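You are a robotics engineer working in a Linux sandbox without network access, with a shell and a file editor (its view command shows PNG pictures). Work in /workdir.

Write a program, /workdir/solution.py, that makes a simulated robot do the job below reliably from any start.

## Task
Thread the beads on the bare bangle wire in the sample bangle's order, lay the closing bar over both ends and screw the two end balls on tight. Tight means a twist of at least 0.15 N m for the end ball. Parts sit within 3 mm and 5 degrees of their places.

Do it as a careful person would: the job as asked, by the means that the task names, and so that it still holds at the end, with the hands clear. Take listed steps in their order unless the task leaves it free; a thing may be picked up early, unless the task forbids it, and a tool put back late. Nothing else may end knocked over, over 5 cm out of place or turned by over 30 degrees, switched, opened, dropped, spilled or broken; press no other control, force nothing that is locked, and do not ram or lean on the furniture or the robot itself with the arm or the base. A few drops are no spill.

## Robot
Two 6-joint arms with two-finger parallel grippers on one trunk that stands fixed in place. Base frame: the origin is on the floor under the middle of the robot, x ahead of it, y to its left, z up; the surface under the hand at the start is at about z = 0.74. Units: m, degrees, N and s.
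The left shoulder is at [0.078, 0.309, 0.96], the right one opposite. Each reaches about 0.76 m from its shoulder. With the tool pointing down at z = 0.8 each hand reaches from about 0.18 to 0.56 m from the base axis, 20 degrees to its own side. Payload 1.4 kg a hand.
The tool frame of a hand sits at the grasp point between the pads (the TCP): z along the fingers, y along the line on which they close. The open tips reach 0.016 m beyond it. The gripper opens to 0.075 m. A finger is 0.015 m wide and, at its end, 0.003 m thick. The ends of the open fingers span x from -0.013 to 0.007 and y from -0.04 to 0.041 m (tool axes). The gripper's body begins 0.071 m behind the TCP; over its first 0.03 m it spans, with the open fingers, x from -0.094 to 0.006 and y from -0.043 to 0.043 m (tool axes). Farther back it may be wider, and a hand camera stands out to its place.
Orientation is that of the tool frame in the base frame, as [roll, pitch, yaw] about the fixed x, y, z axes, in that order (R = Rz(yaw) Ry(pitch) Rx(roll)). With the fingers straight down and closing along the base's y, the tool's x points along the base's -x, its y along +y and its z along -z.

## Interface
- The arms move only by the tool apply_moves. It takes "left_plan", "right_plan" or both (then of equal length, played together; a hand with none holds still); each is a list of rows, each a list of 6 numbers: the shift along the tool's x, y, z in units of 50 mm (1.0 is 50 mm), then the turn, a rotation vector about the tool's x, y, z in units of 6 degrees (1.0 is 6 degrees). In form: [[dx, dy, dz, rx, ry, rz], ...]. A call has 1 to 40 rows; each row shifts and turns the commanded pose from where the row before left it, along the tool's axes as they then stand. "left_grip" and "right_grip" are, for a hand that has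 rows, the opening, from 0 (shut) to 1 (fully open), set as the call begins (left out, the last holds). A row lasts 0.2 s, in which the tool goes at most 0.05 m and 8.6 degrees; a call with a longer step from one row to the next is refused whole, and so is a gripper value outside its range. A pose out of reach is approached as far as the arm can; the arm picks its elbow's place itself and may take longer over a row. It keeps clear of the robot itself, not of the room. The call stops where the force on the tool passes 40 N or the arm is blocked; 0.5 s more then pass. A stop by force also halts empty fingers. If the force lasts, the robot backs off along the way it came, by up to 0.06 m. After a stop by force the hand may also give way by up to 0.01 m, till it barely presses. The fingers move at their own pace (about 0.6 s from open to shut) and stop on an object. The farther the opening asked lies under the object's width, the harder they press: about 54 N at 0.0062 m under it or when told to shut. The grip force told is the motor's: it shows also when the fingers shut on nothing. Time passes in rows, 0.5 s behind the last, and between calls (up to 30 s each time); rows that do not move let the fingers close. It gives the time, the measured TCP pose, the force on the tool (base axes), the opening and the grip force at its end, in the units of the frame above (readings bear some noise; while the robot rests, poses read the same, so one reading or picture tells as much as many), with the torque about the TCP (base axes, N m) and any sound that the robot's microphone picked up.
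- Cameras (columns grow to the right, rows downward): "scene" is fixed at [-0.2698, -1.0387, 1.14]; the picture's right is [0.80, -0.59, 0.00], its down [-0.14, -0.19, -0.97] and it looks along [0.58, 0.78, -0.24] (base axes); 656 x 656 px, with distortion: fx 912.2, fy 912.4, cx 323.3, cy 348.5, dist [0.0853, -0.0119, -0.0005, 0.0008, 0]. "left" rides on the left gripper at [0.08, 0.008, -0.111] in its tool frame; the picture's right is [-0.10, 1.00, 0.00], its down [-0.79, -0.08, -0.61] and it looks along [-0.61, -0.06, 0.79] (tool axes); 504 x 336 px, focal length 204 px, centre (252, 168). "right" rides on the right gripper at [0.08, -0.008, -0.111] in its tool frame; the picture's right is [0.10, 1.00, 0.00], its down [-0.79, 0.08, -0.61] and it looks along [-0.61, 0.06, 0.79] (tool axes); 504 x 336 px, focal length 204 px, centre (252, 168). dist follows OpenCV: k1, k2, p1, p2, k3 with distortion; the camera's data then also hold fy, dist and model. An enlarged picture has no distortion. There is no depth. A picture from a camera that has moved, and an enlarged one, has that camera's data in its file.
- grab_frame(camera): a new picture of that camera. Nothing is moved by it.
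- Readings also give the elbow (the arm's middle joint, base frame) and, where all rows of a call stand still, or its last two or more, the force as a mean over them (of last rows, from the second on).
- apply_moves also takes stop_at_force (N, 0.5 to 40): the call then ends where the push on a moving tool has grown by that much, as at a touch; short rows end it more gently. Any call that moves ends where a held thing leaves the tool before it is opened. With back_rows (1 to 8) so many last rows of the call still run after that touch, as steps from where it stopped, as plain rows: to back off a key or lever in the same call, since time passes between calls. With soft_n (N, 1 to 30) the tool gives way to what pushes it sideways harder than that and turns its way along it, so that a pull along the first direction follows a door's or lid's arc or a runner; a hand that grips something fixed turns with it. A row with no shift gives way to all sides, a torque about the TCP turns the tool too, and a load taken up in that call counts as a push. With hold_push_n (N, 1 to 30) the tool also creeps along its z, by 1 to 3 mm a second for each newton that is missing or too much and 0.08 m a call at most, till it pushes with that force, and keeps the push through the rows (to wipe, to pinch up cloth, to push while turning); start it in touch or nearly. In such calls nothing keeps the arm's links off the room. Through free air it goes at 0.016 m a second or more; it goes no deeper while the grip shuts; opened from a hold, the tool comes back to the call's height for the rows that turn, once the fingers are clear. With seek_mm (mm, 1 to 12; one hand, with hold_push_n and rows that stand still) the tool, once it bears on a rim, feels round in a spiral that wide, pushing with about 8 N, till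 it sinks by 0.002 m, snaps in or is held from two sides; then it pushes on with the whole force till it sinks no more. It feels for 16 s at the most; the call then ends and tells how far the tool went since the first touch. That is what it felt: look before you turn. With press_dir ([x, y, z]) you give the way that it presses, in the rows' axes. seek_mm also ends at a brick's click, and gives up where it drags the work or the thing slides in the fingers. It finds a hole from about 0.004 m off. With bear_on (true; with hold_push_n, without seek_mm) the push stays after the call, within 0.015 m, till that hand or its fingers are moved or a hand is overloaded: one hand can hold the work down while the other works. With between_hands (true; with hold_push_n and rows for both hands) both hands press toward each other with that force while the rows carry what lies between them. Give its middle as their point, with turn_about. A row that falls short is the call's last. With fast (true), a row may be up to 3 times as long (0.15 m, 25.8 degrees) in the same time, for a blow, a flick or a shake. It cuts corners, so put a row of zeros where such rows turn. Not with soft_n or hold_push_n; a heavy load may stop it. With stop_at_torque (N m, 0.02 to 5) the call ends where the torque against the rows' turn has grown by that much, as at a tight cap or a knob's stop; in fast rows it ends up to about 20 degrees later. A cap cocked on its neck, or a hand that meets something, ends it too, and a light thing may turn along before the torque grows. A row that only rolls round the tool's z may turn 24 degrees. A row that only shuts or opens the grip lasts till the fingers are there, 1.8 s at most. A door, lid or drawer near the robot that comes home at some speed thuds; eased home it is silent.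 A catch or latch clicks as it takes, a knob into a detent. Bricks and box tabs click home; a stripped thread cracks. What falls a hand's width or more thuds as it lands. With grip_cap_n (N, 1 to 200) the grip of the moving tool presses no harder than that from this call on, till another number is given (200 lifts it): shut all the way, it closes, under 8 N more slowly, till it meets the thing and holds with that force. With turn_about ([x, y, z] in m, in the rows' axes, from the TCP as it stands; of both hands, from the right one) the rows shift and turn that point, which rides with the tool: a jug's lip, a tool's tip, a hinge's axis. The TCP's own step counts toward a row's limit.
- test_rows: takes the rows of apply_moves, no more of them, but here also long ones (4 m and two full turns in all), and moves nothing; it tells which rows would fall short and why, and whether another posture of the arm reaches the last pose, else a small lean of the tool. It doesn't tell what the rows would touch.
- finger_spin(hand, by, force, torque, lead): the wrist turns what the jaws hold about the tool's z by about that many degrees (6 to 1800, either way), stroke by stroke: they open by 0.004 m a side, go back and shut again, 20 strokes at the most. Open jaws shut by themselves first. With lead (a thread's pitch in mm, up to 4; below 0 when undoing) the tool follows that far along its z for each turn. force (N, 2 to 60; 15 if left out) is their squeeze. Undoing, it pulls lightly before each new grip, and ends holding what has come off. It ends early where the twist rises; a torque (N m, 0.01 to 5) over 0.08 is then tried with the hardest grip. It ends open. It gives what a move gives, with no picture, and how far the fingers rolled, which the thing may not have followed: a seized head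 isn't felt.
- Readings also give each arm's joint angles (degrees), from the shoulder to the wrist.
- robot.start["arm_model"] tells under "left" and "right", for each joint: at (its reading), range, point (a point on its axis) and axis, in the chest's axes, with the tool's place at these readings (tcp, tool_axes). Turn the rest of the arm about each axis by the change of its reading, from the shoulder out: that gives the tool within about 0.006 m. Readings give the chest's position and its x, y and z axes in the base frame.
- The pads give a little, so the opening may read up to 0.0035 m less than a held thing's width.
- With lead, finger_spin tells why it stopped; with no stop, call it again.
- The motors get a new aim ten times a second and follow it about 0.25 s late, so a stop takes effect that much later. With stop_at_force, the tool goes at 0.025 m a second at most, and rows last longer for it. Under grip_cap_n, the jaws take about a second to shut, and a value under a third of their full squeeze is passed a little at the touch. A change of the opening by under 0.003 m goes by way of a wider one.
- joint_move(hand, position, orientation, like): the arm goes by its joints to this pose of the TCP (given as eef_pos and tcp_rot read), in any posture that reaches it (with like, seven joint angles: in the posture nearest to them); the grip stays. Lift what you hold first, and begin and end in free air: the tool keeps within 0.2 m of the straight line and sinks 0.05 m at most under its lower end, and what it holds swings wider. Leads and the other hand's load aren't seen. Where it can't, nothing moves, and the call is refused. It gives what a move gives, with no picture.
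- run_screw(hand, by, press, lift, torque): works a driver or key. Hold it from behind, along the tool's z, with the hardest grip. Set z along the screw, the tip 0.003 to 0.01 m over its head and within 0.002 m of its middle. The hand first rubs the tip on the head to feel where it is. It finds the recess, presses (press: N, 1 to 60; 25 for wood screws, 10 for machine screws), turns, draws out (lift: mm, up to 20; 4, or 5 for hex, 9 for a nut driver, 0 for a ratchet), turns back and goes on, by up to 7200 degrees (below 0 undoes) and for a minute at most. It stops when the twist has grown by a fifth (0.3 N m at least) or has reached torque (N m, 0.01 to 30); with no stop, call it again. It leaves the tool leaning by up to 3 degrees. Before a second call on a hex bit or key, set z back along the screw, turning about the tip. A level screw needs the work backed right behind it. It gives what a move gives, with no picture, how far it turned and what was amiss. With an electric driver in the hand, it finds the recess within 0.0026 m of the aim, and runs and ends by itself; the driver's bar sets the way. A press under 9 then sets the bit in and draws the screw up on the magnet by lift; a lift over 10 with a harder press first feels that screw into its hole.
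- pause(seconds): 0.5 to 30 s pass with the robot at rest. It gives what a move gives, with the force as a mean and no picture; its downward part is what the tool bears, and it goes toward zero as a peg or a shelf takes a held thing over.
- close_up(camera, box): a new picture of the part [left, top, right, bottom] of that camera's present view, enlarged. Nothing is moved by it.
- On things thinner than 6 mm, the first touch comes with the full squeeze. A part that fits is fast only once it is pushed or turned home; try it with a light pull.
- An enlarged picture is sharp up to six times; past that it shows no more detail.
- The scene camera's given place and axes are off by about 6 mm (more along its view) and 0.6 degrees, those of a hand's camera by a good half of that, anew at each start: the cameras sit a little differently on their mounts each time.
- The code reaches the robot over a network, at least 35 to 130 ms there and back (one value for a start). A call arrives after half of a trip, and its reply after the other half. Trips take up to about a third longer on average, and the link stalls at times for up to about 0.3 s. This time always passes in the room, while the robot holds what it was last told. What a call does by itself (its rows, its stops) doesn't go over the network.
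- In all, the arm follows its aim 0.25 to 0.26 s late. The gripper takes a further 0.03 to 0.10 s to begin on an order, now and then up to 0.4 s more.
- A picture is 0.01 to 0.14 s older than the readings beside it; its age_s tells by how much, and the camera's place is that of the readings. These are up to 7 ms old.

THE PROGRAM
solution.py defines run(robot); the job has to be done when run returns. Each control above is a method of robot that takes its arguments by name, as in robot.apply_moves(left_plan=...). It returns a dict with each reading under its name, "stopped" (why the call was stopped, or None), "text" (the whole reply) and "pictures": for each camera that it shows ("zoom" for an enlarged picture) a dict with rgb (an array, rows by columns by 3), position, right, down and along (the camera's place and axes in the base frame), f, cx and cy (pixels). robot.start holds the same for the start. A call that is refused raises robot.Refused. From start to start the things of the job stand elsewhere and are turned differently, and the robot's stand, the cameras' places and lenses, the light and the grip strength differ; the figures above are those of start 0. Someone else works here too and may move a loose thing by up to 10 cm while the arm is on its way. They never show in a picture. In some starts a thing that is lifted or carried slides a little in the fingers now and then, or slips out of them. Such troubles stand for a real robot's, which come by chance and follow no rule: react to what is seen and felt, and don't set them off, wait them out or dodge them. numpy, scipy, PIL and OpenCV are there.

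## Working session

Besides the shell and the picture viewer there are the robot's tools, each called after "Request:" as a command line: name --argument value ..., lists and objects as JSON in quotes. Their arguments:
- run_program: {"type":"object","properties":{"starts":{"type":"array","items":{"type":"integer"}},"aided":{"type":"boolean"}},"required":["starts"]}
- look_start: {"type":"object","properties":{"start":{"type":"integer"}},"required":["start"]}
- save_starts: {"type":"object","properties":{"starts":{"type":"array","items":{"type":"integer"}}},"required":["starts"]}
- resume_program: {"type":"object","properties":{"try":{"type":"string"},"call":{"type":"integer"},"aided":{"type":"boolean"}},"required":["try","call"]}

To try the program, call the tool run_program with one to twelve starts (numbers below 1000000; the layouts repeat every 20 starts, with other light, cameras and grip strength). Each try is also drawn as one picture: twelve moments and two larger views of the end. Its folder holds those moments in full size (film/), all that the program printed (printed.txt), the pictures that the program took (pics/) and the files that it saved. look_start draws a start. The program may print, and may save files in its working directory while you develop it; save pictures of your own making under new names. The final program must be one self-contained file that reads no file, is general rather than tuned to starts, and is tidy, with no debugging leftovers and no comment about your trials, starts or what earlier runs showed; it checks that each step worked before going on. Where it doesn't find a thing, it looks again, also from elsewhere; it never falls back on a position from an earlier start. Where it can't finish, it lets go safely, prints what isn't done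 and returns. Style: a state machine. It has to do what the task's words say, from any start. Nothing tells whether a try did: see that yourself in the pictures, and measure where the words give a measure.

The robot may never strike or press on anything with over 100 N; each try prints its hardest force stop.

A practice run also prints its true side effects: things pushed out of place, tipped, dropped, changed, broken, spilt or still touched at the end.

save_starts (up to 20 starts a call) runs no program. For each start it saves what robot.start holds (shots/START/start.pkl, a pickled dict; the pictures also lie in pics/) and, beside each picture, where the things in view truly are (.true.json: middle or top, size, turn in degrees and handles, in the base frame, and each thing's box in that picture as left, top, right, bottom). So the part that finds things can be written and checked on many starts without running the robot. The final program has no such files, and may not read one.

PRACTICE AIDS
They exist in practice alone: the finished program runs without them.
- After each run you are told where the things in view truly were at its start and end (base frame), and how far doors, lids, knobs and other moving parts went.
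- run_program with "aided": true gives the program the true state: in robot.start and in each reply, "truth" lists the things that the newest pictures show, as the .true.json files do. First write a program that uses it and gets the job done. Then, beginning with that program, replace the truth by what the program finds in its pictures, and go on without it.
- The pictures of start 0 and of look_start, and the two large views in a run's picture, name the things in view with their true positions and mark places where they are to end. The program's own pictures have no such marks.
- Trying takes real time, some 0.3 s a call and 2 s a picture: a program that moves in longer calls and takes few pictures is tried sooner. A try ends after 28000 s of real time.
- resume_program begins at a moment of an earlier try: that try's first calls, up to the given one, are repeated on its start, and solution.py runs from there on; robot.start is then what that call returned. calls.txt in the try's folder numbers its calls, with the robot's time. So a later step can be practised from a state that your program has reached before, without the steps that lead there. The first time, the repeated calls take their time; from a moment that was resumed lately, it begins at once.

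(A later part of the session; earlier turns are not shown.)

```bash
cd /workdir && cat src/80_job.py
```

```text
# ---------------------------------------------------------------- the job

TOUCH_GRIP_N = 4
CARRY_GRIP_N = 25
TURNING_GRIP_N = 30
FULL_GRIP_N = 200
RELEASE_OPENING = 0.028
SWING_OPENING = 0.034
SEAT_TWIST_NM = 0.1
TIGHTENING_TWIST_NM = 0.2
PROOF_TWIST_NM = 0.17
MOST_TURNS = 12
SURVEY_SWINGS = (0, 25, -12, 50)
THREADING_TRIES = np.array([(0, 0), (-0.0021, 0), (0.0021, 0), (0, -0.0018), (0, 0.0018)])
TROUBLES_A_PART = 14
GRASPS_A_PART = 24


class Job:
    """The state machine. Each state is a method that does one step, checks it and returns the next state."""

    def __init__(self, robot):
        shared = {'reading': robot.start}
        self.robot, self.table = robot, Table()
        self.arms = [Arm(robot, side, shared) for side in ('left', 'right')]
        self.part = self.grasp = self.yaw = self.swing = self.failed = None
        self.holding = self.calibrated = False
        self.troubles = self.surveys = self.grasps = self.turned = 0
        self.setbacks = (Trouble, robot.Refused, ValueError, IndexError, cv2.error)

    @property
    def bangle(self):
        return self.table.bangle

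    def run(self, state):
        """Go from state to state till one returns None."""
        while state:
            try:
                state = state()
            except self.setbacks as trouble:
                print(f'{state.__name__}: {trouble}')
                self.failed, self.troubles = state.__name__, self.troubles + 1
                state = self.recover if self.troubles <= TROUBLES_A_PART else self.give_up

    # ---- helpers

    def travel(self, arm, goal, opening=None):
        """Take a hand through free air to a goal, with the other one out of its way."""
        if arm is not self.arm:
            self.travel(self.arm, park_pose(self.arm))
            self.arm = arm
        load = None
        if self.holding:
            ends = BAR_HOLES if self.part.kind == 'bar' else np.zeros((1, 3))
            load = np.c_[place(self.grasp.frame, ends), np.full(len(ends), 0.01)]
        way = way_to(arm, goal, self.table, load)
        legs = [way[:1], way[1:]] if way[0][2, 3] - arm.here[2, 3] > 0.015 else [way]
        legs = legs + [[goal]] if way[-1][2, 3] - goal[2, 3] > 0.015 else legs[:-1] + [legs[-1] + [goal]]
        for leg in legs:
            arm.move(*leg, opening=opening, rest=1)

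    def let_go(self):
        self.arm.grip(RELEASE_OPENING)
        self.holding = False
        self.arm.nudge(0.03 * UP, step=0.01)

    def lay_down(self, regrasp):
        """Lay the held part on a free spot of the table."""
        arm, goal = self.arm, plan_set_down(self.arms, self.table, self.grasp, regrasp)
        self.travel(arm, shifted(goal, 0.03 * UP))
        arm.settle(shifted(goal, 0.009 * UP), 0.003)
        arm.move(shifted(goal, -0.002 * UP), step=0.003, rest=1, free=False)
        self.part.frame, self.part.tried = self.grasp.held_at, []
        note('set', (arm.here - goal)[:3, 3] * 1e3)
        self.table.parts.append(self.part)
        self.let_go()

    def see_lying(self, reach):
        """Find the part on the table from close by. Returns whether it is within reach of where it was."""
        part = self.part
        fit = part.fit_in(self.arm.look_at(place(part.frame, part.shape.points), 0.01), reach)
        note('  fit', fit.support, (fit.position - part.position) * 1e3, local(self.arm.here, fit.position) * 1e3, np.degrees(turn_vector(fit.frame[:3, :3] @ part.frame[:3, :3].T)))
        if fit.support > 0.4:
            part.frame = fit.frame if part.kind == 'bar' else pose(part.frame[:3, :3], fit.position)
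        return fit.support > 0.4

    def see_held(self, view, reach):
        """Find the part between the fingers, where it may have slid or tipped. A ball may also be the wrong way up."""
        expected, shape = self.grasp.held_at, self.part.shape
        if self.part.kind == 'bar':
            size, pixel, tips, leeway = 0.056, 0.0002, (0, -4, 4, -8, 8), dict(depth=0.002, tilt=3, spin=5)
        elif self.part.is_bead:
            size, pixel, tips, leeway = 0.0135, 0.00012, range(-36, 37, 9), dict(depth=3e-5, tilt=3)
        else:
            size, pixel, tips, leeway = 0.0135, 0.00012, (0, -12, 12, -24, 24, 180), dict(depth=3e-5)
        edges = Edges(view, expected[:3, 3], size + reach, pixel)
        fits = {tip: edges.find(shape, [expected @ upright(0, np.zeros(3), tip)], reach, **leeway) for tip in tips}
        fit = fits[max(tips, key=lambda tip: fits[tip].support + 0.14 * (tip == 0))]
        note('held', fit.support, local(self.arm.here, fit.position) * 1e3, np.degrees(turn_vector(expected[:3, :3].T @ fit.frame[:3, :3])), self.arm.width)
        if fit.support < 0.35 or self.arm.width < 0.008:
            raise Trouble(f'the {self.part} is not in the fingers as it was')
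        self.grasp.saw(np.linalg.inv(self.arm.here) @ fit.frame)

    def bangle_views(self, turns):
        """Pictures from before the bangle, each after the bangle has been found in it anew."""
        arms = sorted(self.arms, key=lambda a: a is not self.arm)[:2 - self.holding]
        for arm, goal in itertools.islice(front_poses(arms, self.bangle, 30), 2):
            self.travel(arm, goal, None if self.holding else FULL_OPENING)
            view = arm.look_at(self.bangle.corners)
            if self.bangle.find(view, turns):
                yield view

    def over_wire(self, offset, turned=0.0):
        """The tool pose that holds the part's underside so far ahead of, beside and above the wire's end."""
        seat = upright(self.yaw, self.bangle.tip(self.bangle.end) + self.part.height / 2 * UP)
        return self.grasp.tool_for(self.yaw + turned, place(seat, offset))

    def off_wire(self):
        """How far the held part's underside is ahead of, beside and above the wire's end."""
        return local(self.over_wire(np.zeros(3)) @ self.grasp.frame, self.grasp.held_at[:3, 3])

    def swing_to(self, yaw, above=0.004):
        """Swing the open hand round the ball to a heading, and find the ball from there."""
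        arm, swing = self.arm, self.swing
        now = heading(-arm.here[:3, 0])
        eased = (1 - np.cos(np.linspace(0, np.pi, 3 + int(abs(yaw - now) / 14))[1:])) / 2
        arm.move(*[swing.tool_at(now + t * (yaw - now), above) for t in eased], swing=24, rest=1, fast=True)
        ball = swing.ball_at(yaw)
        fit = Edges(arm.look_at(ball), ball, 0.022, 0.00012).find(BALL, [upright(0, ball)], 0.008, depth=0.004, tilt=2)
        note('  ball', fit.support, fit.position * 1e3, (fit.position - ball) * 1e3, local(arm.here, fit.position) * 1e3)
        if fit.support < 0.4:
            raise Trouble('the end ball is not on the wire')
        swing.saw(yaw, fit.position)

    def stroke(self, span, pace, squeeze, twist):
        """Grip the ball and turn it by a span, at a pace (degrees a row). Returns whether it met that twist."""
        arm, swing = self.arm, self.swing
        first = min(swing.first, (swing.first + swing.last + span) / 2)
        self.swing_to(first)
        arm.settle(swing.tool_at(first), 0.0015, tries=9)
        point = local(arm.here, swing.ball_at(first)) * [1, 0, 1]
        arm.grip(0.0, grip_cap_n=squeeze)
        if arm.width < 0.012:
            raise Trouble('the fingers missed the end ball')
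        yaws = np.arange(first - pace, max(first - span, swing.last) - 0.1, -pace)
        arc = [swing.tool_at(yaw, point=point) for yaw in yaws]
        stopped = arm.move(*arc, swing=8.5, free=False, stop_at_torque=twist)
        held = arm.width > 0.012
        self.turned += first - heading(-arm.here[:3, 0])
        r = arm.reading; F, M = np.array(r[arm.side + '_force']), np.array(r[arm.side + '_moment']); ball = swing.ball_at(heading(-arm.here[:3, 0])) #dev
        note('stroke', twist, round(first - heading(-arm.here[:3, 0]), 1), round(self.turned), (place(arm.here, point) - ball) * 1e3, F, (M + np.cross(arm.here[:3, 3] - ball, F))[2], arm.width)
        arm.grip(SWING_OPENING)
        if not held:
            raise Trouble('the fingers came off the end ball')
        return stopped

    # ---- states

    def survey(self):
        """Look over the whole table, each time from elsewhere. The first pictures also calibrate the arms."""
        swing = SURVEY_SWINGS[self.surveys % len(SURVEY_SWINGS)]
        self.surveys += 1
        if self.bangle:
            self.travel(self.arm, park_pose(self.arm))
        views = survey_views(self.arms, swing)
        sightings = [seen for view in views for seen in sight_round_parts(view)]
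        if not self.calibrated:
            calibrate(views, sightings, FULL_OPENING)
            self.calibrated = True
        top = TopView(views, FULL_OPENING)
        if not (swing and self.bangle):
            self.table.find_fixtures(top)
            self.table.parts = []
        self.table.find_parts(top, sightings)
        return self.find_wire

    def find_wire(self):
        """Find the bangle that is being made, and go on from what is on it and in the hand."""
        view = next(self.bangle_views(range(-60, 61, 4)), None)
        if view is None:
            raise Trouble('the wire is not in sight')
        if not self.table.sample.count:
            return self.read_sample
        if self.holding:
            return self.lift
        if self.bangle.wears(self.bangle.count, view):
            return self.measure_swing if self.bangle.next.kind == 'ball' else self.advance
        return self.choose

    def read_sample(self):
        """Read the order of the beads off the sample."""
        sample_bangle = Bangle(self.table.sample.frame)
        sample_bangle.count = len(sample_bangle.places)
        for arm, goal in itertools.islice(front_poses(self.arms, sample_bangle, 48), 4):
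            self.travel(arm, goal)
            view = arm.look_at(sample_bangle.corners, 0.02)
            found = sample_bangle.find(view, range(-15, 16, 5))
            kinds = [sample_bangle.part_at(i).kind_in(view) for i in range(BEAD_COUNT)]
            note('sample', kinds)
            if found and all(kinds):
                for bead, kind in zip(self.bangle.places, kinds):
                    bead.kind = 'yellow' if kind == 'ball' else kind
                self.table.sample = sample_bangle
                return self.choose
        raise Trouble('the sample cannot be read')

    def choose(self):
        """Choose the part that goes on next: for each end, the one that lies most to its side."""
        fitting = [part for part in self.table.parts if part.kind == self.bangle.next.kind]
        if not fitting:
            raise Trouble(f'no {self.bangle.next} is in sight')
        if self.part not in fitting or self.troubles % 4 == 3:
            self.part = max(fitting, key=lambda part: self.bangle.end * part.position[1] - (part is self.part))
        return self.inspect_bar if self.part.kind == 'bar' else self.inspect

    def inspect(self):
        """Look closely at a round part: is it still there, and how does it lie?"""
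        part, found = self.part, []
        for elevations in ((58, 70, 50, 40, 33), (80, 70, 45, 36)):
            poses = list(itertools.islice(view_poses(self.arms, self.table, part, elevations), 1 + self.troubles % 3))
            for arm, goal in poses[-1:]:
                self.travel(arm, goal, FULL_OPENING)
                view = arm.look_at(part.position, 0.04)
                found += [(view, point) for kind, point in self.table.update(view, part.position, 0.03)
                          if kind == part.kind and norm(point - part.position) < 0.012][:1]
            if not found or part.is_bead and not self.troubles:
                break
        support = part.fit_lie(found) if found else 0
        note('inspect', part, support, part.position * 1e3, part.frame[:3, 2])
        self.table.parts = [other for other in self.table.parts if other is not part] + [part] * (support > 0.33)
        if support > 0.33:
            return self.plan
        self.table.update(self.arm.look_at(part.position, 0.12), part.position, 0)
        raise Trouble(f'the {part} is not where it was')

    def inspect_bar(self):
        """Look closely at the closing bar: is it still there, and how does it lie?"""
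        bar = self.part
        for arm, goal in itertools.islice(view_poses(self.arms, self.table, bar, (58, 70, 45)), 3):
            self.travel(arm, goal, FULL_OPENING)
            view = arm.look_at(bar.position, 0.065)
            fit = find_bar(view, bar.position, heading(bar.frame[:3, 0]), 0.0003)
            note('bar', fit.support, fit.position * 1e3, heading(fit.frame[:3, 0]), fit.axis)
            if fit.support > 0.45:
                height = max(fit.position[2], self.table.ground(fit.position) + bar.height / 2)
                bar.frame = pose(fit.frame[:3, :3], meet_level(view.eye, fit.position - view.eye, height))
                return self.plan
        self.table.parts.remove(bar)
        raise Trouble('the closing bar is not where it was')

    def plan(self):
        """Choose a hand and a grasp for the part."""
        self.grasps += 1
        if self.grasps > GRASPS_A_PART:
            return self.give_up
        self.grasp = plan_grasp(self.arms, self.table, self.part)
        return self.pick if self.grasp else self.drag

    def drag(self):
        """Draw a part that cannot be grasped nearer, with a fingertip on its top."""
        part = self.part
        arm, goal, shift = plan_drag(self.arms, self.table, part)
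        note('drag', arm.side, Rotation.from_matrix(goal[:3, :3]).as_euler('ZYZ', degrees=True))
        self.travel(arm, shifted(goal, 0.035 * UP + shift / 2), FULL_OPENING)
        arm.settle(shifted(goal, 0.012 * UP), 0.002)
        arm.grip(FULL_OPENING)
        expected = part.position
        if not self.see_lying(0.011):
            raise Trouble(f'the {part} is not where it was')
        goal = shifted(goal, part.position - expected)
        arm.settle(shifted(goal, 0.004 * UP), 0.001)
        arm.move(shifted(goal, -0.001 * UP), step=0.003, rest=1, free=False, press=1)
        arm.look_at(part.position); note('  on', (arm.here - goal)[:3, 3] * 1e3) #dev
        arm.move(*[shifted(goal, t * shift - 0.001 * UP) for t in np.linspace(0.1, 1, 10)], rest=1, free=False, press=1)
        arm.look_at(part.position + shift, 0.04); note('  off', (arm.here - shifted(goal, shift))[:3, 3] * 1e3) #dev
        arm.nudge(0.02 * UP, step=0.005)
        part.frame = shifted(part.frame, shift)
        return self.choose

    def pick(self):
        """Go down on the part, led by the hand's camera, and shut the fingers: gently at first, lest it spring out."""
        arm, part, grasp = self.grasp.arm, self.part, self.grasp
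        part.tried.append(grasp.rotation)
        note('pick', arm.side, Rotation.from_matrix(grasp.rotation).as_euler('ZYZ', degrees=True), grasp.point * 1e3, grasp.opening)
        self.travel(arm, grasp.tool_over(0.03), grasp.opening)
        seen = self.see_lying(0.011)
        for height, within in ((0.012, 0.003), (0.0, 0.001), (0.0, 0.001)):
            if not seen:
                raise Trouble(f'the {part} is not where it was')
            arm.settle(grasp.tool_over(height), within)
            seen = self.see_lying(0.004)
            if norm((local(arm.here, part.position) - grasp.point)[::2]) < (0.004 if part.kind == 'bar' else 0.0027):
                break
        else:
            raise Trouble(f'the fingers do not get round the {part}')
        if part.depth < 0.005:
            arm.move(grasp.tool_over(-0.001), free=False, press=1.5)
        for squeeze in (TOUCH_GRIP_N, CARRY_GRIP_N):
            arm.grip(0.0, grip_cap_n=squeeze)
        grasp.saw(np.linalg.inv(arm.here) @ part.frame)
        if arm.width < 0.008:
            raise Trouble(f'the fingers missed the {part}')
        self.holding = True
        self.table.parts.remove(part)
        return self.lift

    def lift(self):
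        """Lift the part, and see whether it is held so that it can go on the wire."""
        self.travel(self.arm, self.arm.nearest(shifted(self.arm.here, 0.035 * UP), self.arm.joints))
        self.see_held(self.arm.look_at(place(self.grasp.held_at, self.part.shape.points), 0.01), 0.005)
        self.yaw = self.grasp.delivery(self.bangle, self.troubles)
        return self.set_down if self.yaw is None or self.part.kind != self.bangle.next.kind else self.line_up

    def set_down(self):
        """Lay the part on a free spot, turned so that it can be taken better."""
        self.lay_down(regrasp=True)
        return self.survey if self.failed == 'find_wire' else self.choose

    def line_up(self):
        """Bring the part over the wire, and find both by the hand's camera."""
        arm, grasp, bangle = self.arm, self.grasp, self.bangle
        is_bar = self.part.kind == 'bar'
        over = self.part.height / 2 * UP - 0.018 * is_bar * level(bangle.yaw)
        self.travel(arm, grasp.tool_for(self.yaw, bangle.tip(bangle.end) + over + 0.018 * UP))
        for reach, gap in ((0.009, 0.008), (0.005, None)):
            body = place(grasp.held_at, self.part.shape.points)
            if self.part.is_bead:
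                view = arm.look_at([bangle.tip(1), bangle.tip(-1), *body], reach + 0.008)
                found = bangle.find_end(view, reach, [body])
            else:
                view = arm.look_at([bangle.tip(1) - 0.04 * UP, bangle.tip(-1) - 0.04 * UP, *body], reach + 0.008)
                found = bangle.find(view, range(-4, 5, 4))
            if not found:
                raise Trouble('the wire is not where it was')
            if bangle.count == BAR_INDEX + 1 and gap and not bangle.wears(BAR_INDEX, view):
                bangle.count = BAR_INDEX
                raise Trouble('the closing bar has come off')
            self.see_held(arm.look_at(body, 0.01) if self.part.kind == 'ball' else view, 0.004)
            self.yaw += is_bar * wrap(bangle.yaw + 90 - self.yaw, 180)
            if gap:
                arm.settle(grasp.tool_for(self.yaw, bangle.tip(bangle.end) + over + gap * UP), 0.002)
        return self.start_ball if self.part.kind == 'ball' else self.thread

    def thread(self):
        """Lower a bead or the bar on the wire. If it lands on the tip, slide it till it sinks, or try nearby."""
        arm = self.arm
        usual = [-0.0011, 0] if self.part.is_bead else [0.0024, 0.0011 * level(self.yaw - self.bangle.yaw)[1]]
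        for ahead, aside in usual + THREADING_TRIES:
            arm.settle(self.over_wire([ahead, aside, 0.002]), 0.0008)
            aim = np.array([ahead, aside, -0.008])
            for _ in range(3):
                arm.move(self.over_wire(aim), step=0.003, rest=1, free=False)
                note('  sunk', self.off_wire() * 1e3)
                if -0.0075 < self.off_wire()[2] < -0.003:
                    arm.move(self.over_wire(aim - 0.004 * UP), step=0.003, rest=1, free=False)
                    note('  sunk', self.off_wire() * 1e3)
                if self.off_wire()[2] < -0.0065:
                    self.let_go()
                    return self.check
                aim += [0.0015, aside - self.off_wire()[1], 0]
            arm.move(self.over_wire([*self.off_wire()[:2], 0.003]), step=0.004, free=False)
        raise Trouble(f'the {self.part} does not go on the wire')

    def start_ball(self):
        """Press the ball lightly on the thread and turn it in. It has caught if it withstands a light pull."""
        arm, ahead = self.arm, (-0.0005, -0.002, 0.001)[self.troubles % 3]
        arm.settle(self.over_wire([ahead, 0, 0.002]), 0.0006)
        arm.move(self.over_wire([ahead, 0, -0.0015]), step=0.002, rest=1, free=False, press=1.0)
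        note('  sunk', self.off_wire() * 1e3)
        arc = [self.over_wire([ahead, 0, -0.0015], -angle) for angle in range(5, FIRST_STROKE + 1, 5)]
        arm.move(*arc, rest=1, free=False, press=2.0)
        note('  sunk', self.off_wire() * 1e3)
        arm.move(self.over_wire([ahead, 0, 0.0055], -FIRST_STROKE), step=0.003, rest=1, free=False)
        note('  sunk', self.off_wire() * 1e3)
        if self.off_wire()[2] > 0.003:
            raise Trouble('the end ball has not caught the thread')
        self.let_go()
        return self.measure_swing

    def measure_swing(self):
        """Find the ball from the end, the middle and the start of the hand's swing round it."""
        swing = self.swing = Swing(self.arms, self.bangle.tip(self.bangle.end) + 0.006 * UP)
        note('strokes', swing.arm.side, swing.first, swing.last)
        self.travel(swing.arm, swing.tool_at(swing.last, 0.014), SWING_OPENING)
        yaws, seen = np.linspace(swing.last, swing.first, 3), []
        for yaw, above in zip(yaws, (0.01, 0.004, 0.004)):
            self.swing_to(yaw, above)
            seen.append(swing.ball_at(yaw))
        swing.curve, self.turned = np.polyfit(yaws, seen, 2), 0
        return self.run_down

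    def run_down(self):
        """Turn the ball down its thread in long strokes, till it meets its seat."""
        if self.turned > 360 * MOST_TURNS:
            raise Trouble('the end ball does not come to its seat')
        return self.tighten if self.stroke(180, 8, TURNING_GRIP_N, SEAT_TWIST_NM) else self.run_down

    def tighten(self):
        """Turn the ball tight, slowly. It is tight if it then withstands the proof twist under a new grip."""
        self.stroke(19.5, 1.5, FULL_GRIP_N, TIGHTENING_TWIST_NM)
        if not self.stroke(7.5, 1.5, FULL_GRIP_N, PROOF_TWIST_NM):
            raise Trouble('the end ball is not tight yet')
        self.arm.nudge(0.03 * UP, step=0.01)
        return self.check

    def check(self):
        """See whether the part has come to rest in its place."""
        if not any(self.bangle.wears(self.bangle.count, view) for view in self.bangle_views(range(-12, 13, 4))):
            raise Trouble(f'the {self.bangle.next} is not on the bangle')
        return self.advance

    def advance(self):
        """Count the part as done."""
        self.bangle.count += 1
        self.troubles, self.surveys, self.grasps, self.failed = 0, 0, 0, None
        return self.choose if self.bangle.count < len(self.bangle.places) else self.finish

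    def recover(self):
        """Back off, and look again at whatever the failed step has left in doubt."""
        if self.holding and self.arm.width > 0.008:
            return self.draw_back
        if self.holding:
            lost_at = self.grasp.held_at
            self.part.frame = upright(heading(lost_at[:3, 0]), [*lost_at[:2, 3], TABLE_Z + RADIUS])
            self.table.parts.append(self.part)
        self.let_go()
        if not self.bangle or self.failed in ('survey', 'find_wire', 'read_sample', 'choose', 'check'):
            return self.survey
        at_the_table = self.failed in ('inspect', 'inspect_bar', 'drag', 'pick', 'lift', 'set_down')
        return self.choose if at_the_table else self.find_wire

    def draw_back(self):
        """Raise the held part for a new try. A ball that does not come along is on its thread after all."""
        arm, before = self.arm, self.arm.here
        arm.nudge(0.011 * UP, step=0.004, rest=1, free=False)
        if self.failed == 'start_ball' and arm.here[2, 3] - before[2, 3] < 0.005:
            arm.move(before, free=False)
            self.let_go()
            return self.find_wire
        if self.failed == 'find_wire' or self.troubles % 4 == 0:
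            return self.set_down
        return self.find_wire if self.failed == 'line_up' else self.lift

    def give_up(self):
        """Put down what is in the hand, take the hands away and tell what is left to do."""
        try:
            if self.holding:
                self.lay_down(regrasp=False)
            else:
                self.let_go()
            if self.bangle:
                self.travel(self.arm, park_pose(self.arm))
        except self.setbacks as trouble:
            print(f'The hand is not clear: {trouble}')
        if self.bangle and self.table.sample.count:
            print('Not done:', ', '.join(str(part) for part in self.bangle.places[self.bangle.count:]))
        else:
            print('Not done: the beads, the closing bar and the end balls')

    def finish(self):
        """Look over the whole bangle once more, and take the hands away."""
        arms, bangle = sorted(self.arms, key=lambda a: a is not self.arm), self.bangle
        doubtful = range(bangle.count)
        for arm, goal in itertools.islice(front_poses(arms, bangle, 48), 3):
            if doubtful:
                self.travel(arm, goal, FULL_OPENING)
                view = arm.look_at(bangle.corners)
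                bangle.find(view, range(-12, 13, 4))
                doubtful = [index for index in doubtful if not bangle.wears(index, view)]
        self.travel(self.arm, park_pose(self.arm))
        if doubtful:
            print('Not seen in place at the end:', ', '.join(str(bangle.places[index]) for index in doubtful))
        else:
            print('Done: the beads match the sample, the bar is on and both end balls are tight')


def run(robot):
    job = Job(robot)
    job.run(job.survey)
```

```bash
cd /workdir && cat src/00_base.py src/47_parts.py src/48_table.py
```

```text
"""Make a bangle like the sample: thread the beads, lay the closing bar, screw on the end balls.

The state machine is the class Job at the end of the file. Its usual way is

    survey -> find_wire -> read_sample, then for each part
    choose -> inspect -> plan -> pick -> lift -> line_up
        -> thread                                             (a bead or the bar)
        -> start_ball -> measure_swing -> run_down -> tighten (an end ball)
    -> check -> advance, and at last finish.

A part that lies badly goes through drag or set_down first. A step that fails leads to recover, and too many
such steps to give_up. The arms' readings are a little off, so the hand's camera leads every fine move.
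Lengths are in m and angles in degrees, but for joint angles, which are in radians.
"""
import itertools
from dataclasses import dataclass, field

import cv2
import numpy as np
from scipy.optimize import least_squares
from scipy.spatial.transform import Rotation

# Sizes of the parts and of the work place (m).
TABLE_Z = 0.74
BOARD_HEIGHT = 0.007
RADIUS = 0.008
BEAD_HEIGHT = 0.012
BALL_HEIGHT = 0.015
WIRE_SPAN = 0.072
WIRE_TOP_Z = TABLE_Z + 0.127
BAR_SIZE = np.array([0.092, 0.016, 0.005])
BAR_REST_Z = TABLE_Z + 0.0185
CLEAR_Z = TABLE_Z + 0.215
UP = np.array([0.0, 0.0, 1.0])


class Trouble(Exception):
    """A step did not work out."""


# ---------------------------------------------------------------- geometry

def unit(v):
    v = np.asarray(v, float)
    return v / np.linalg.norm(v, axis=-1, keepdims=True)


def norm(v):
    return np.linalg.norm(v, axis=-1)


def turn(vector):
    return Rotation.from_rotvec(vector).as_matrix()


def turn_vector(matrix):
    return Rotation.from_matrix(matrix).as_rotvec()


def pose(rotation, position):
    out = np.eye(4)
    out[:3, :3], out[:3, 3] = rotation, position
    return out


def upright(yaw, position, tilt=0.0):
    """A frame with this heading, whose z leans that way by the tilt (degrees)."""
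    return pose(Rotation.from_euler('ZY', [yaw, tilt], degrees=True).as_matrix(), position)


def shifted(frame, shift):
    return pose(frame[:3, :3], frame[:3, 3] + shift)


def place(frame, points):
    """Points given in a frame, in the axes that the frame is given in."""
    return np.asarray(points) @ frame[:3, :3].T + frame[:3, 3]


def local(frame, points):
    return (np.asarray(points) - frame[:3, 3]) @ frame[:3, :3]


def tool_rotation(yaw, pitch, roll=0.0):
    """Fingers straight down, then swung out by pitch toward the heading yaw (degrees)."""
    return Rotation.from_euler('ZYZ', [yaw, 180 - pitch, roll], degrees=True).as_matrix()


def pose_with(rotation, tool_point, position):
    """The tool pose that puts a point of the tool at a position."""
    return pose(rotation, np.asarray(position) - rotation @ tool_point)


def heading(v):
    return float(np.degrees(np.arctan2(v[1], v[0])))


def level(degrees):
    a = np.radians(degrees)
    return np.stack([np.cos(a), np.sin(a), np.zeros_like(a)], -1)


def wrap(degrees, period=360.0):
    return (degrees + period / 2) % period - period / 2


def circle(n):
    return level(np.arange(n) * 360.0 / n)[:, :2]
# ---------------------------------------------------------------- the parts and the bangle

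@dataclass(eq=False)
class Part:
    """A bead (by its colour), a 'ball' or the 'bar'. The z of its frame is what points up on the wire's end."""
    kind: str
    frame: np.ndarray
    tried: list = field(default_factory=list)

    def __str__(self):
        return {'ball': 'end ball', 'bar': 'closing bar'}.get(self.kind, f'{self.kind} bead')

    @property
    def is_bead(self):
        return self.kind not in ('ball', 'bar')

    @property
    def position(self):
        return self.frame[:3, 3]

    @property
    def shape(self):
        return {'ball': BALL, 'bar': BAR}.get(self.kind, BEAD)

    @property
    def height(self):
        return {'ball': BALL_HEIGHT, 'bar': BAR_SIZE[2]}.get(self.kind, BEAD_HEIGHT)

    @property
    def depth(self):
        """How far the fingers can reach below its middle. On its rest the bar has air under it."""
        if self.kind == 'bar':
            return 0.007 if self.position[2] > BAR_REST_Z - 0.008 else self.height / 2 + 0.001
        return self.height / 2 if abs(self.frame[2, 2]) > 0.95 else RADIUS

    @property
    def block(self):
        if self.kind == 'bar':
            return Block(self.position, self.position[2] + self.height / 2, (0.1, 0.034), heading(self.frame[:3, 0]))
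        return Block(self.position, self.position[2] + self.depth, radius=RADIUS)

    def kind_in(self, view):
        """What kind of round part a picture shows on this one's flank."""
        eye = local(self.frame, view.eye)
        flank = view.facing(place(self.frame, 0.9 * RADIUS * unit(eye * [1, 1, 0])), 0.0002, 14)
        return kind_of(np.median(tones(flank.rgb), (0, 1)) - view.table_tone, view.table_tone)

    def fit_in(self, view, reach):
        """Where a close picture shows it. Seen edge-on, rims match any level line, so the flank is fitted first."""
        if self.kind == 'bar':
            return Edges(view, self.position, 0.056 + reach, 0.0002).find(BAR, [self.frame], reach, tilt=3, spin=3)
        edges, sight = Edges(view, self.position, 0.0135 + reach), unit(self.position - view.eye)
        guesses = [shifted(self.frame, farther * sight) for farther in np.linspace(-0.012, 0.012, 5)]
        return edges.fit(self.shape, edges.find(self.shape.flank, guesses, reach, keep=3, tilt=1).frame, tilt=3)

    def fit_lie(self, views):
        """Find how a round part lies: on one of its ends, on its side, or leaning on something."""
        lies = [(0, 0, 0.1)] + [(yaw, 90, 0) for yaw in range(0, 180 if self.is_bead else 360, 15)]
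        lies += [(yaw, tilt, 0) for yaw in range(0, 360, 30) for tilt in (30, 60)] if self.is_bead else [(0, 180, 0)]
        found = []
        for view, point in views:
            edges = Edges(view, point, 0.012, 0.00015)
            found.append([])
            for yaw, tilt, favour in lies:
                fit = edges.find(self.shape, [upright(yaw, point, tilt)], 0.0015, tilt=10 if self.is_bead else 1)
                shows_mouth = not self.is_bead and fit.axis @ unit(point - view.eye) > 0.45
                mouth = edges.fit(BALL_MOUTH, fit.frame, depth=1e-4).support if shows_mouth else 0
                found[-1].append((fit.support + favour * (fit.axis[2] > 0.98) + 2 * max(mouth - 0.4, 0), fit))
        best = np.sum([[score for score, _ in row] for row in found], 0).argmax()
        fit = found[0][best][1]
        tilt = np.degrees(np.arccos(fit.axis[2]))
        tilt -= wrap(tilt, 90) * (abs(wrap(tilt, 90)) < 10)
        view, point = views[0]
        self.frame = upright(heading(fit.axis), (fit.position + point) / 2, tilt)
        lowest = point[2] - self.height / 2 + self.depth - 0.002
        self.frame[:3, 3] = meet_level(view.eye, self.position - view.eye, max(self.position[2], lowest))
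        return fit.support


class Bangle:
    """A bangle. Its frame lies midway between the wire's ends, with y toward the left one.

    places holds its parts in these axes, in the order in which they go on; count tells how many are on.
    """

    def __init__(self, frame):
        self.frame, self.count = frame, 0
        self.places = [Part('bead', upright(90 * end, [0, end * y, -drop], lean))
                       for y, drop, lean in BEAD_PLACES for end in (1, -1)]
        self.places.append(Part('bar', upright(90, [0, 0, -0.01])))
        self.places += [Part('ball', upright(0, [0, end * WIRE_SPAN / 2, 0.003])) for end in (1, -1)]

    @property
    def middle(self):
        return self.frame[:3, 3]

    @property
    def yaw(self):
        return heading(self.frame[:3, 0])

    @property
    def next(self):
        return self.places[self.count]

    @property
    def has_bar(self):
        return self.count > BAR_INDEX

    @property
    def end(self):
        """Which end the next part goes on: 1 left, -1 right, 0 both."""
        return np.sign(self.next.position[1])

    @property
    def block(self):
        return Block(self.middle, self.middle[2] + 0.011, BAR_SIZE[1::-1], self.yaw)

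    @property
    def corners(self):
        return place(self.frame, [(0, y, z) for y in (-0.04, 0.04) for z in (-CHARM_DROP, 0.005)])

    def tip(self, end):
        return place(self.frame, [0, end * WIRE_SPAN / 2, 0])

    def find(self, view, turns):
        """Find it in a picture, turned by about one of these angles. Returns whether the picture bears that out."""
        bare = WIRE_STUB if self.has_bar else WIRE_END
        pieces = [(p.shape if i < self.count else WIRE_PIECE, p.frame) for i, p in enumerate(self.places)
                  if p.is_bead or i < self.count]
        pieces += [(bare, upright(0, ball.position * [1, 1, 0])) for ball in self.places[self.count:][-2:]]
        edges = Edges(view, self.corners.mean(0), 0.07, 0.00025)
        frame, sight = self.frame, unit(self.middle - view.eye)
        for angles, step, reach in ((turns, 0.004, 0.01), (range(-3, 4), 0.0015, 0.003)):
            guesses = [upright(heading(frame[:3, 0]) + angle, frame[:3, 3] + k * step * sight)
                       for angle in angles for k in (-1, 0, 1)]
            fit = edges.find(Shape.joined(pieces, frame, view), guesses, reach, keep=2, depth=0.005, tilt=1, spin=5)
            frame = upright(heading(fit.frame[:3, 0]), fit.position)
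        note('wire', fit.support, frame[:3, 3] * 1e3, heading(frame[:3, 0]))
        if fit.support > 0.33:
            self.frame = frame
        return self.frame is frame

    def find_end(self, view, reach, in_front):
        """Find the bare end that the next bead goes on. Its distance from the camera follows from the span of both."""
        tips = np.array([self.tip(1), self.tip(-1)])
        edges = [Edges(view, tip, 0.015 + reach, 0.00013, in_front) for tip in tips]
        for leeway in (reach, 0.0018):
            fits = [near.find(WIRE_END, [upright(0, tip)], leeway, depth=1e-4) for near, tip in zip(edges, tips)]
            clearer = np.argmax([fit.support for fit in fits])
            tips += fits[clearer].position - tips[clearer]
        note('ends', *[f.support for f in fits], (fits[0].position - self.tip(1)) * 1e3, (fits[1].position - self.tip(-1)) * 1e3)
        rays = np.array([fit.position - view.eye for fit in fits])
        along, sights = self.frame[:3, 1], unit(rays)
        weights = np.eye(3) + 10 * np.outer(along, along)
        design = np.vstack([weights @ (sights.T * [1, -1]), 0.12 * np.eye(2)])
        fars = np.linalg.lstsq(design, np.r_[weights @ (WIRE_SPAN * along - rays[0] + rays[1]), 0, 0], rcond=None)[0]
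        left, right = view.eye + rays + fars[:, None] * sights
        note('fars', fars * 1e3, (left - right - WIRE_SPAN * along) * 1e3)
        found = (fits[0].support * fits[1].support > 0.22 and norm(left - right - WIRE_SPAN * along) < 0.0025
                 and np.abs(fars).max() < reach)
        if found:
            self.frame = shifted(self.frame, (left if self.end > 0 else right) - self.tip(self.end))
        return found

    def part_at(self, index):
        return Part(self.places[index].kind, self.frame @ self.places[index].frame)

    def wears(self, index, view):
        """Whether a picture shows one of its parts in its place. A bead under other parts shows less of its outline."""
        part = self.part_at(index)
        size, pixel, reach = {BAR: (0.06, 0.0003, 0.003), BALL: (0.02, 0.0002, 0.006),
                              BEAD: (0.0175, 0.0002, 0.003)}[part.shape]
        fit = Edges(view, part.position, size, pixel).find(part.shape, [part.frame], reach, depth=1e-4, tilt=3)
        note('check', part, fit.support, (fit.position - part.position) * 1e3, Part(part.kind, fit.frame).kind_in(view))
        least = 0.2 if part.is_bead and index < self.count else 0.4
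        return fit.support > least and (not part.is_bead or Part(part.kind, fit.frame).kind_in(view) == part.kind)
# ---------------------------------------------------------------- what is where

def hand_spheres(opening):
    """Spheres that cover the fingers, and others that cover the rest of the hand: x, y, z (tool axes) and radius."""
    outline = np.array([(0.007, -0.06), (0.007, 0.016), (-0.006, 0.016), (-0.075, -0.06)])
    edge = np.concatenate([np.linspace(a, b, n) for a, b, n in zip(outline, outline[1:], (16, 4, 20))])
    fingers = [(x, side * y, z, 0) for x, z in edge for side in (-1, 1) for y in (RADIUS + 0.002, opening / 2 + 0.0035)]
    body = [(x, y, -0.073, 0.002) for x in np.linspace(-0.092, 0.004, 6) for y in np.linspace(-0.041, 0.041, 5)]
    cube = np.array(list(itertools.product((-0.009, 0.009), (-0.017, 0, 0.017), (-0.009, 0.009))))
    camera = [(*corner, 0.004) for corner in CAMERA_POINT + cube @ turn([0, 0.66, 0])]
    bracket = [(x, 0, -0.125, 0.006) for x in (0.0, 0.02, 0.04, 0.06)]
    motor = [(-0.044, 0, z, 0.034) for z in (-0.105, -0.13)]
    return np.array(fingers), np.array(body + camera + bracket + motor)


class Table:
    """The things on the table, as last seen."""
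    SURFACE = Block(TABLE_Z * UP, TABLE_Z, (4.0, 4.0))
    TRUNK = Block(np.zeros(3), 0.875, (0.33, 0.9))

    def __init__(self):
        self.cups, self.boards, self.parts = [], [], []
        self.bangle = self.sample = self.stand = None

    def find_fixtures(self, top):
        """Find the things that stay on the table."""
        stand = top.stand()
        if not (self.sample and self.sample.count):
            self.sample = Bangle(top.sample())
        self.stand, self.boards, self.cups = stand, self.boards or top.boards(), self.cups or top.cups()
        self.bangle = self.bangle or Bangle(np.eye(4))
        self.bangle.frame[:3, 3] = [*stand.middle[:2], WIRE_TOP_Z]

    def find_parts(self, top, sightings):
        """Find the loose parts: the bar, the beads and the balls."""
        bar = None if self.bangle.has_bar else top.bar()
        if bar is not None:
            self.parts = [part for part in self.parts if part.kind != 'bar'] + [Part('bar', bar)]
        groups = group_sightings([seen for seen in sightings if self.is_loose(seen)], 0.008)
        for group in sorted(groups, key=len, reverse=True):
            if sum(seen.roundness - 0.38 for seen in group) > 0.3:
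                self.add(group[0].kind, self.rest_point(group))

    @property
    def fixtures(self):
        """The tall things: cups, the bangle, and the sample with its base and its back board."""
        frame, yaw = self.sample.frame, self.sample.yaw
        return self.cups + [self.bangle.block, Block(frame[:3, 3], TABLE_Z + 0.055, (0.055, 0.112), yaw),
                            Block(place(frame, [0.008, 0, 0]), SAMPLE_TOP_Z + 0.03, (0.036, 0.1), yaw)]

    def is_loose(self, seen):
        """Whether a sighting is of a part on the table, not of something on a tall thing before it."""
        line = np.linspace(seen.at(), seen.view.eye, 100)
        return all(b.gap(line).min() > 0 for b in self.fixtures + [p.block for p in self.parts if p.kind == 'bar'])

    def ground(self, point):
        return max(block.top for block in [self.SURFACE, self.stand, *self.boards] if block.beside(point) < 0)

    def rest_point(self, group):
        on_stand = group[0].at(STAND_TOP_Z + 0.007)
        return on_stand if self.stand.beside(on_stand) < 0 else group[0].at(rest_height(group))

    def add(self, kind, point):
        if not any(norm(p.position - point) < 0.011 for p in self.parts):
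            self.parts.append(Part(kind, upright(0, point)))

    def update(self, view, middle, radius):
        """Take the round parts about a place from a new picture. Returns the kinds and places of those it shows."""
        found = [(s.kind, self.rest_point([s])) for s in sight_round_parts(view)
                 if self.is_loose(s) and (s.kind != 'white' or s.roundness > 0.53)]
        self.parts = [p for p in self.parts if p.kind == 'bar' or norm(p.position - middle) > radius
                      or any(p.kind == kind and norm(p.position - point) < 0.012 for kind, point in found)]
        for kind, point in found:
            self.add(kind, point)
        return found

    def blocks(self, without=None):
        return ([self.SURFACE, self.TRUNK, self.stand] + self.fixtures + self.boards
                + [p.block for p in self.parts if without is None or norm(p.position - without.position) > 0.01])

    def in_sight(self, eye, part):
        """Whether nothing stands between a camera and the upper half of a part."""
        line = np.linspace(part.position, eye, 60)[3:]
        return all(np.all((b.beside(line) > RADIUS) | (line[:, 2] > b.top)) for b in self.blocks(part))

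    def room(self, goal, opening, part):
        """How much room the hand has when it is at a part. Down to -0.004 m it may still do."""
        fingers, rest = hand_spheres(opening)
        finger_points, rest_points = place(goal, fingers[:, :3]), place(goal, rest[:, :3])
        gaps = []
        for block in self.blocks(part):
            finger_gap, rest_gap = block.gap(finger_points).min(), (block.gap(rest_points) - rest[:, 3]).min()
            if block.top > TABLE_Z + 0.03:
                gaps.append(min(finger_gap, rest_gap) - 0.009)
            else:
                gaps.append(2 * rest_gap - 0.004)
                if block.top > part.position[2] - part.depth + 0.004:
                    gaps.append(finger_gap)
        return min(gaps)

    def admits(self, arm, goal, spare=0.01):
        """Whether an arm reaches a pose, with its wrist clear of the tall things."""
        wrist = arm.wrist_spheres(arm.solve(goal, arm.zero, spare)[0])
        gaps = [block.gap(place(goal, wrist[:, :3])) - wrist[:, 3] for block in self.fixtures + [self.TRUNK]]
        return np.min(gaps) > 0.008 and arm.reaches(goal, spare)

    def rise(self, tool, spheres):
        """By how much a tool pose must be raised so that these spheres pass well above everything."""
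        points, radii = place(tool, spheres[:, :3]), spheres[:, 3]
        return max(np.max((b.top + 0.022 + radii - points[:, 2]) * (b.beside(points) < radii + 0.03), initial=0)
                   for b in self.blocks())

    def free_spots(self, room):
        """Bare places that both hands reach easily, the handiest first."""
        spots = np.array([(x, y, TABLE_Z) for x in np.arange(0.28, 0.46, 0.02) for y in np.arange(-0.2, 0.21, 0.02)])
        spots = spots[np.all([b.beside(spots) > room for b in self.blocks()[1:]], 0)]
        return spots[np.argsort(norm(spots[:, :2] - [0.34, 0]))]
```

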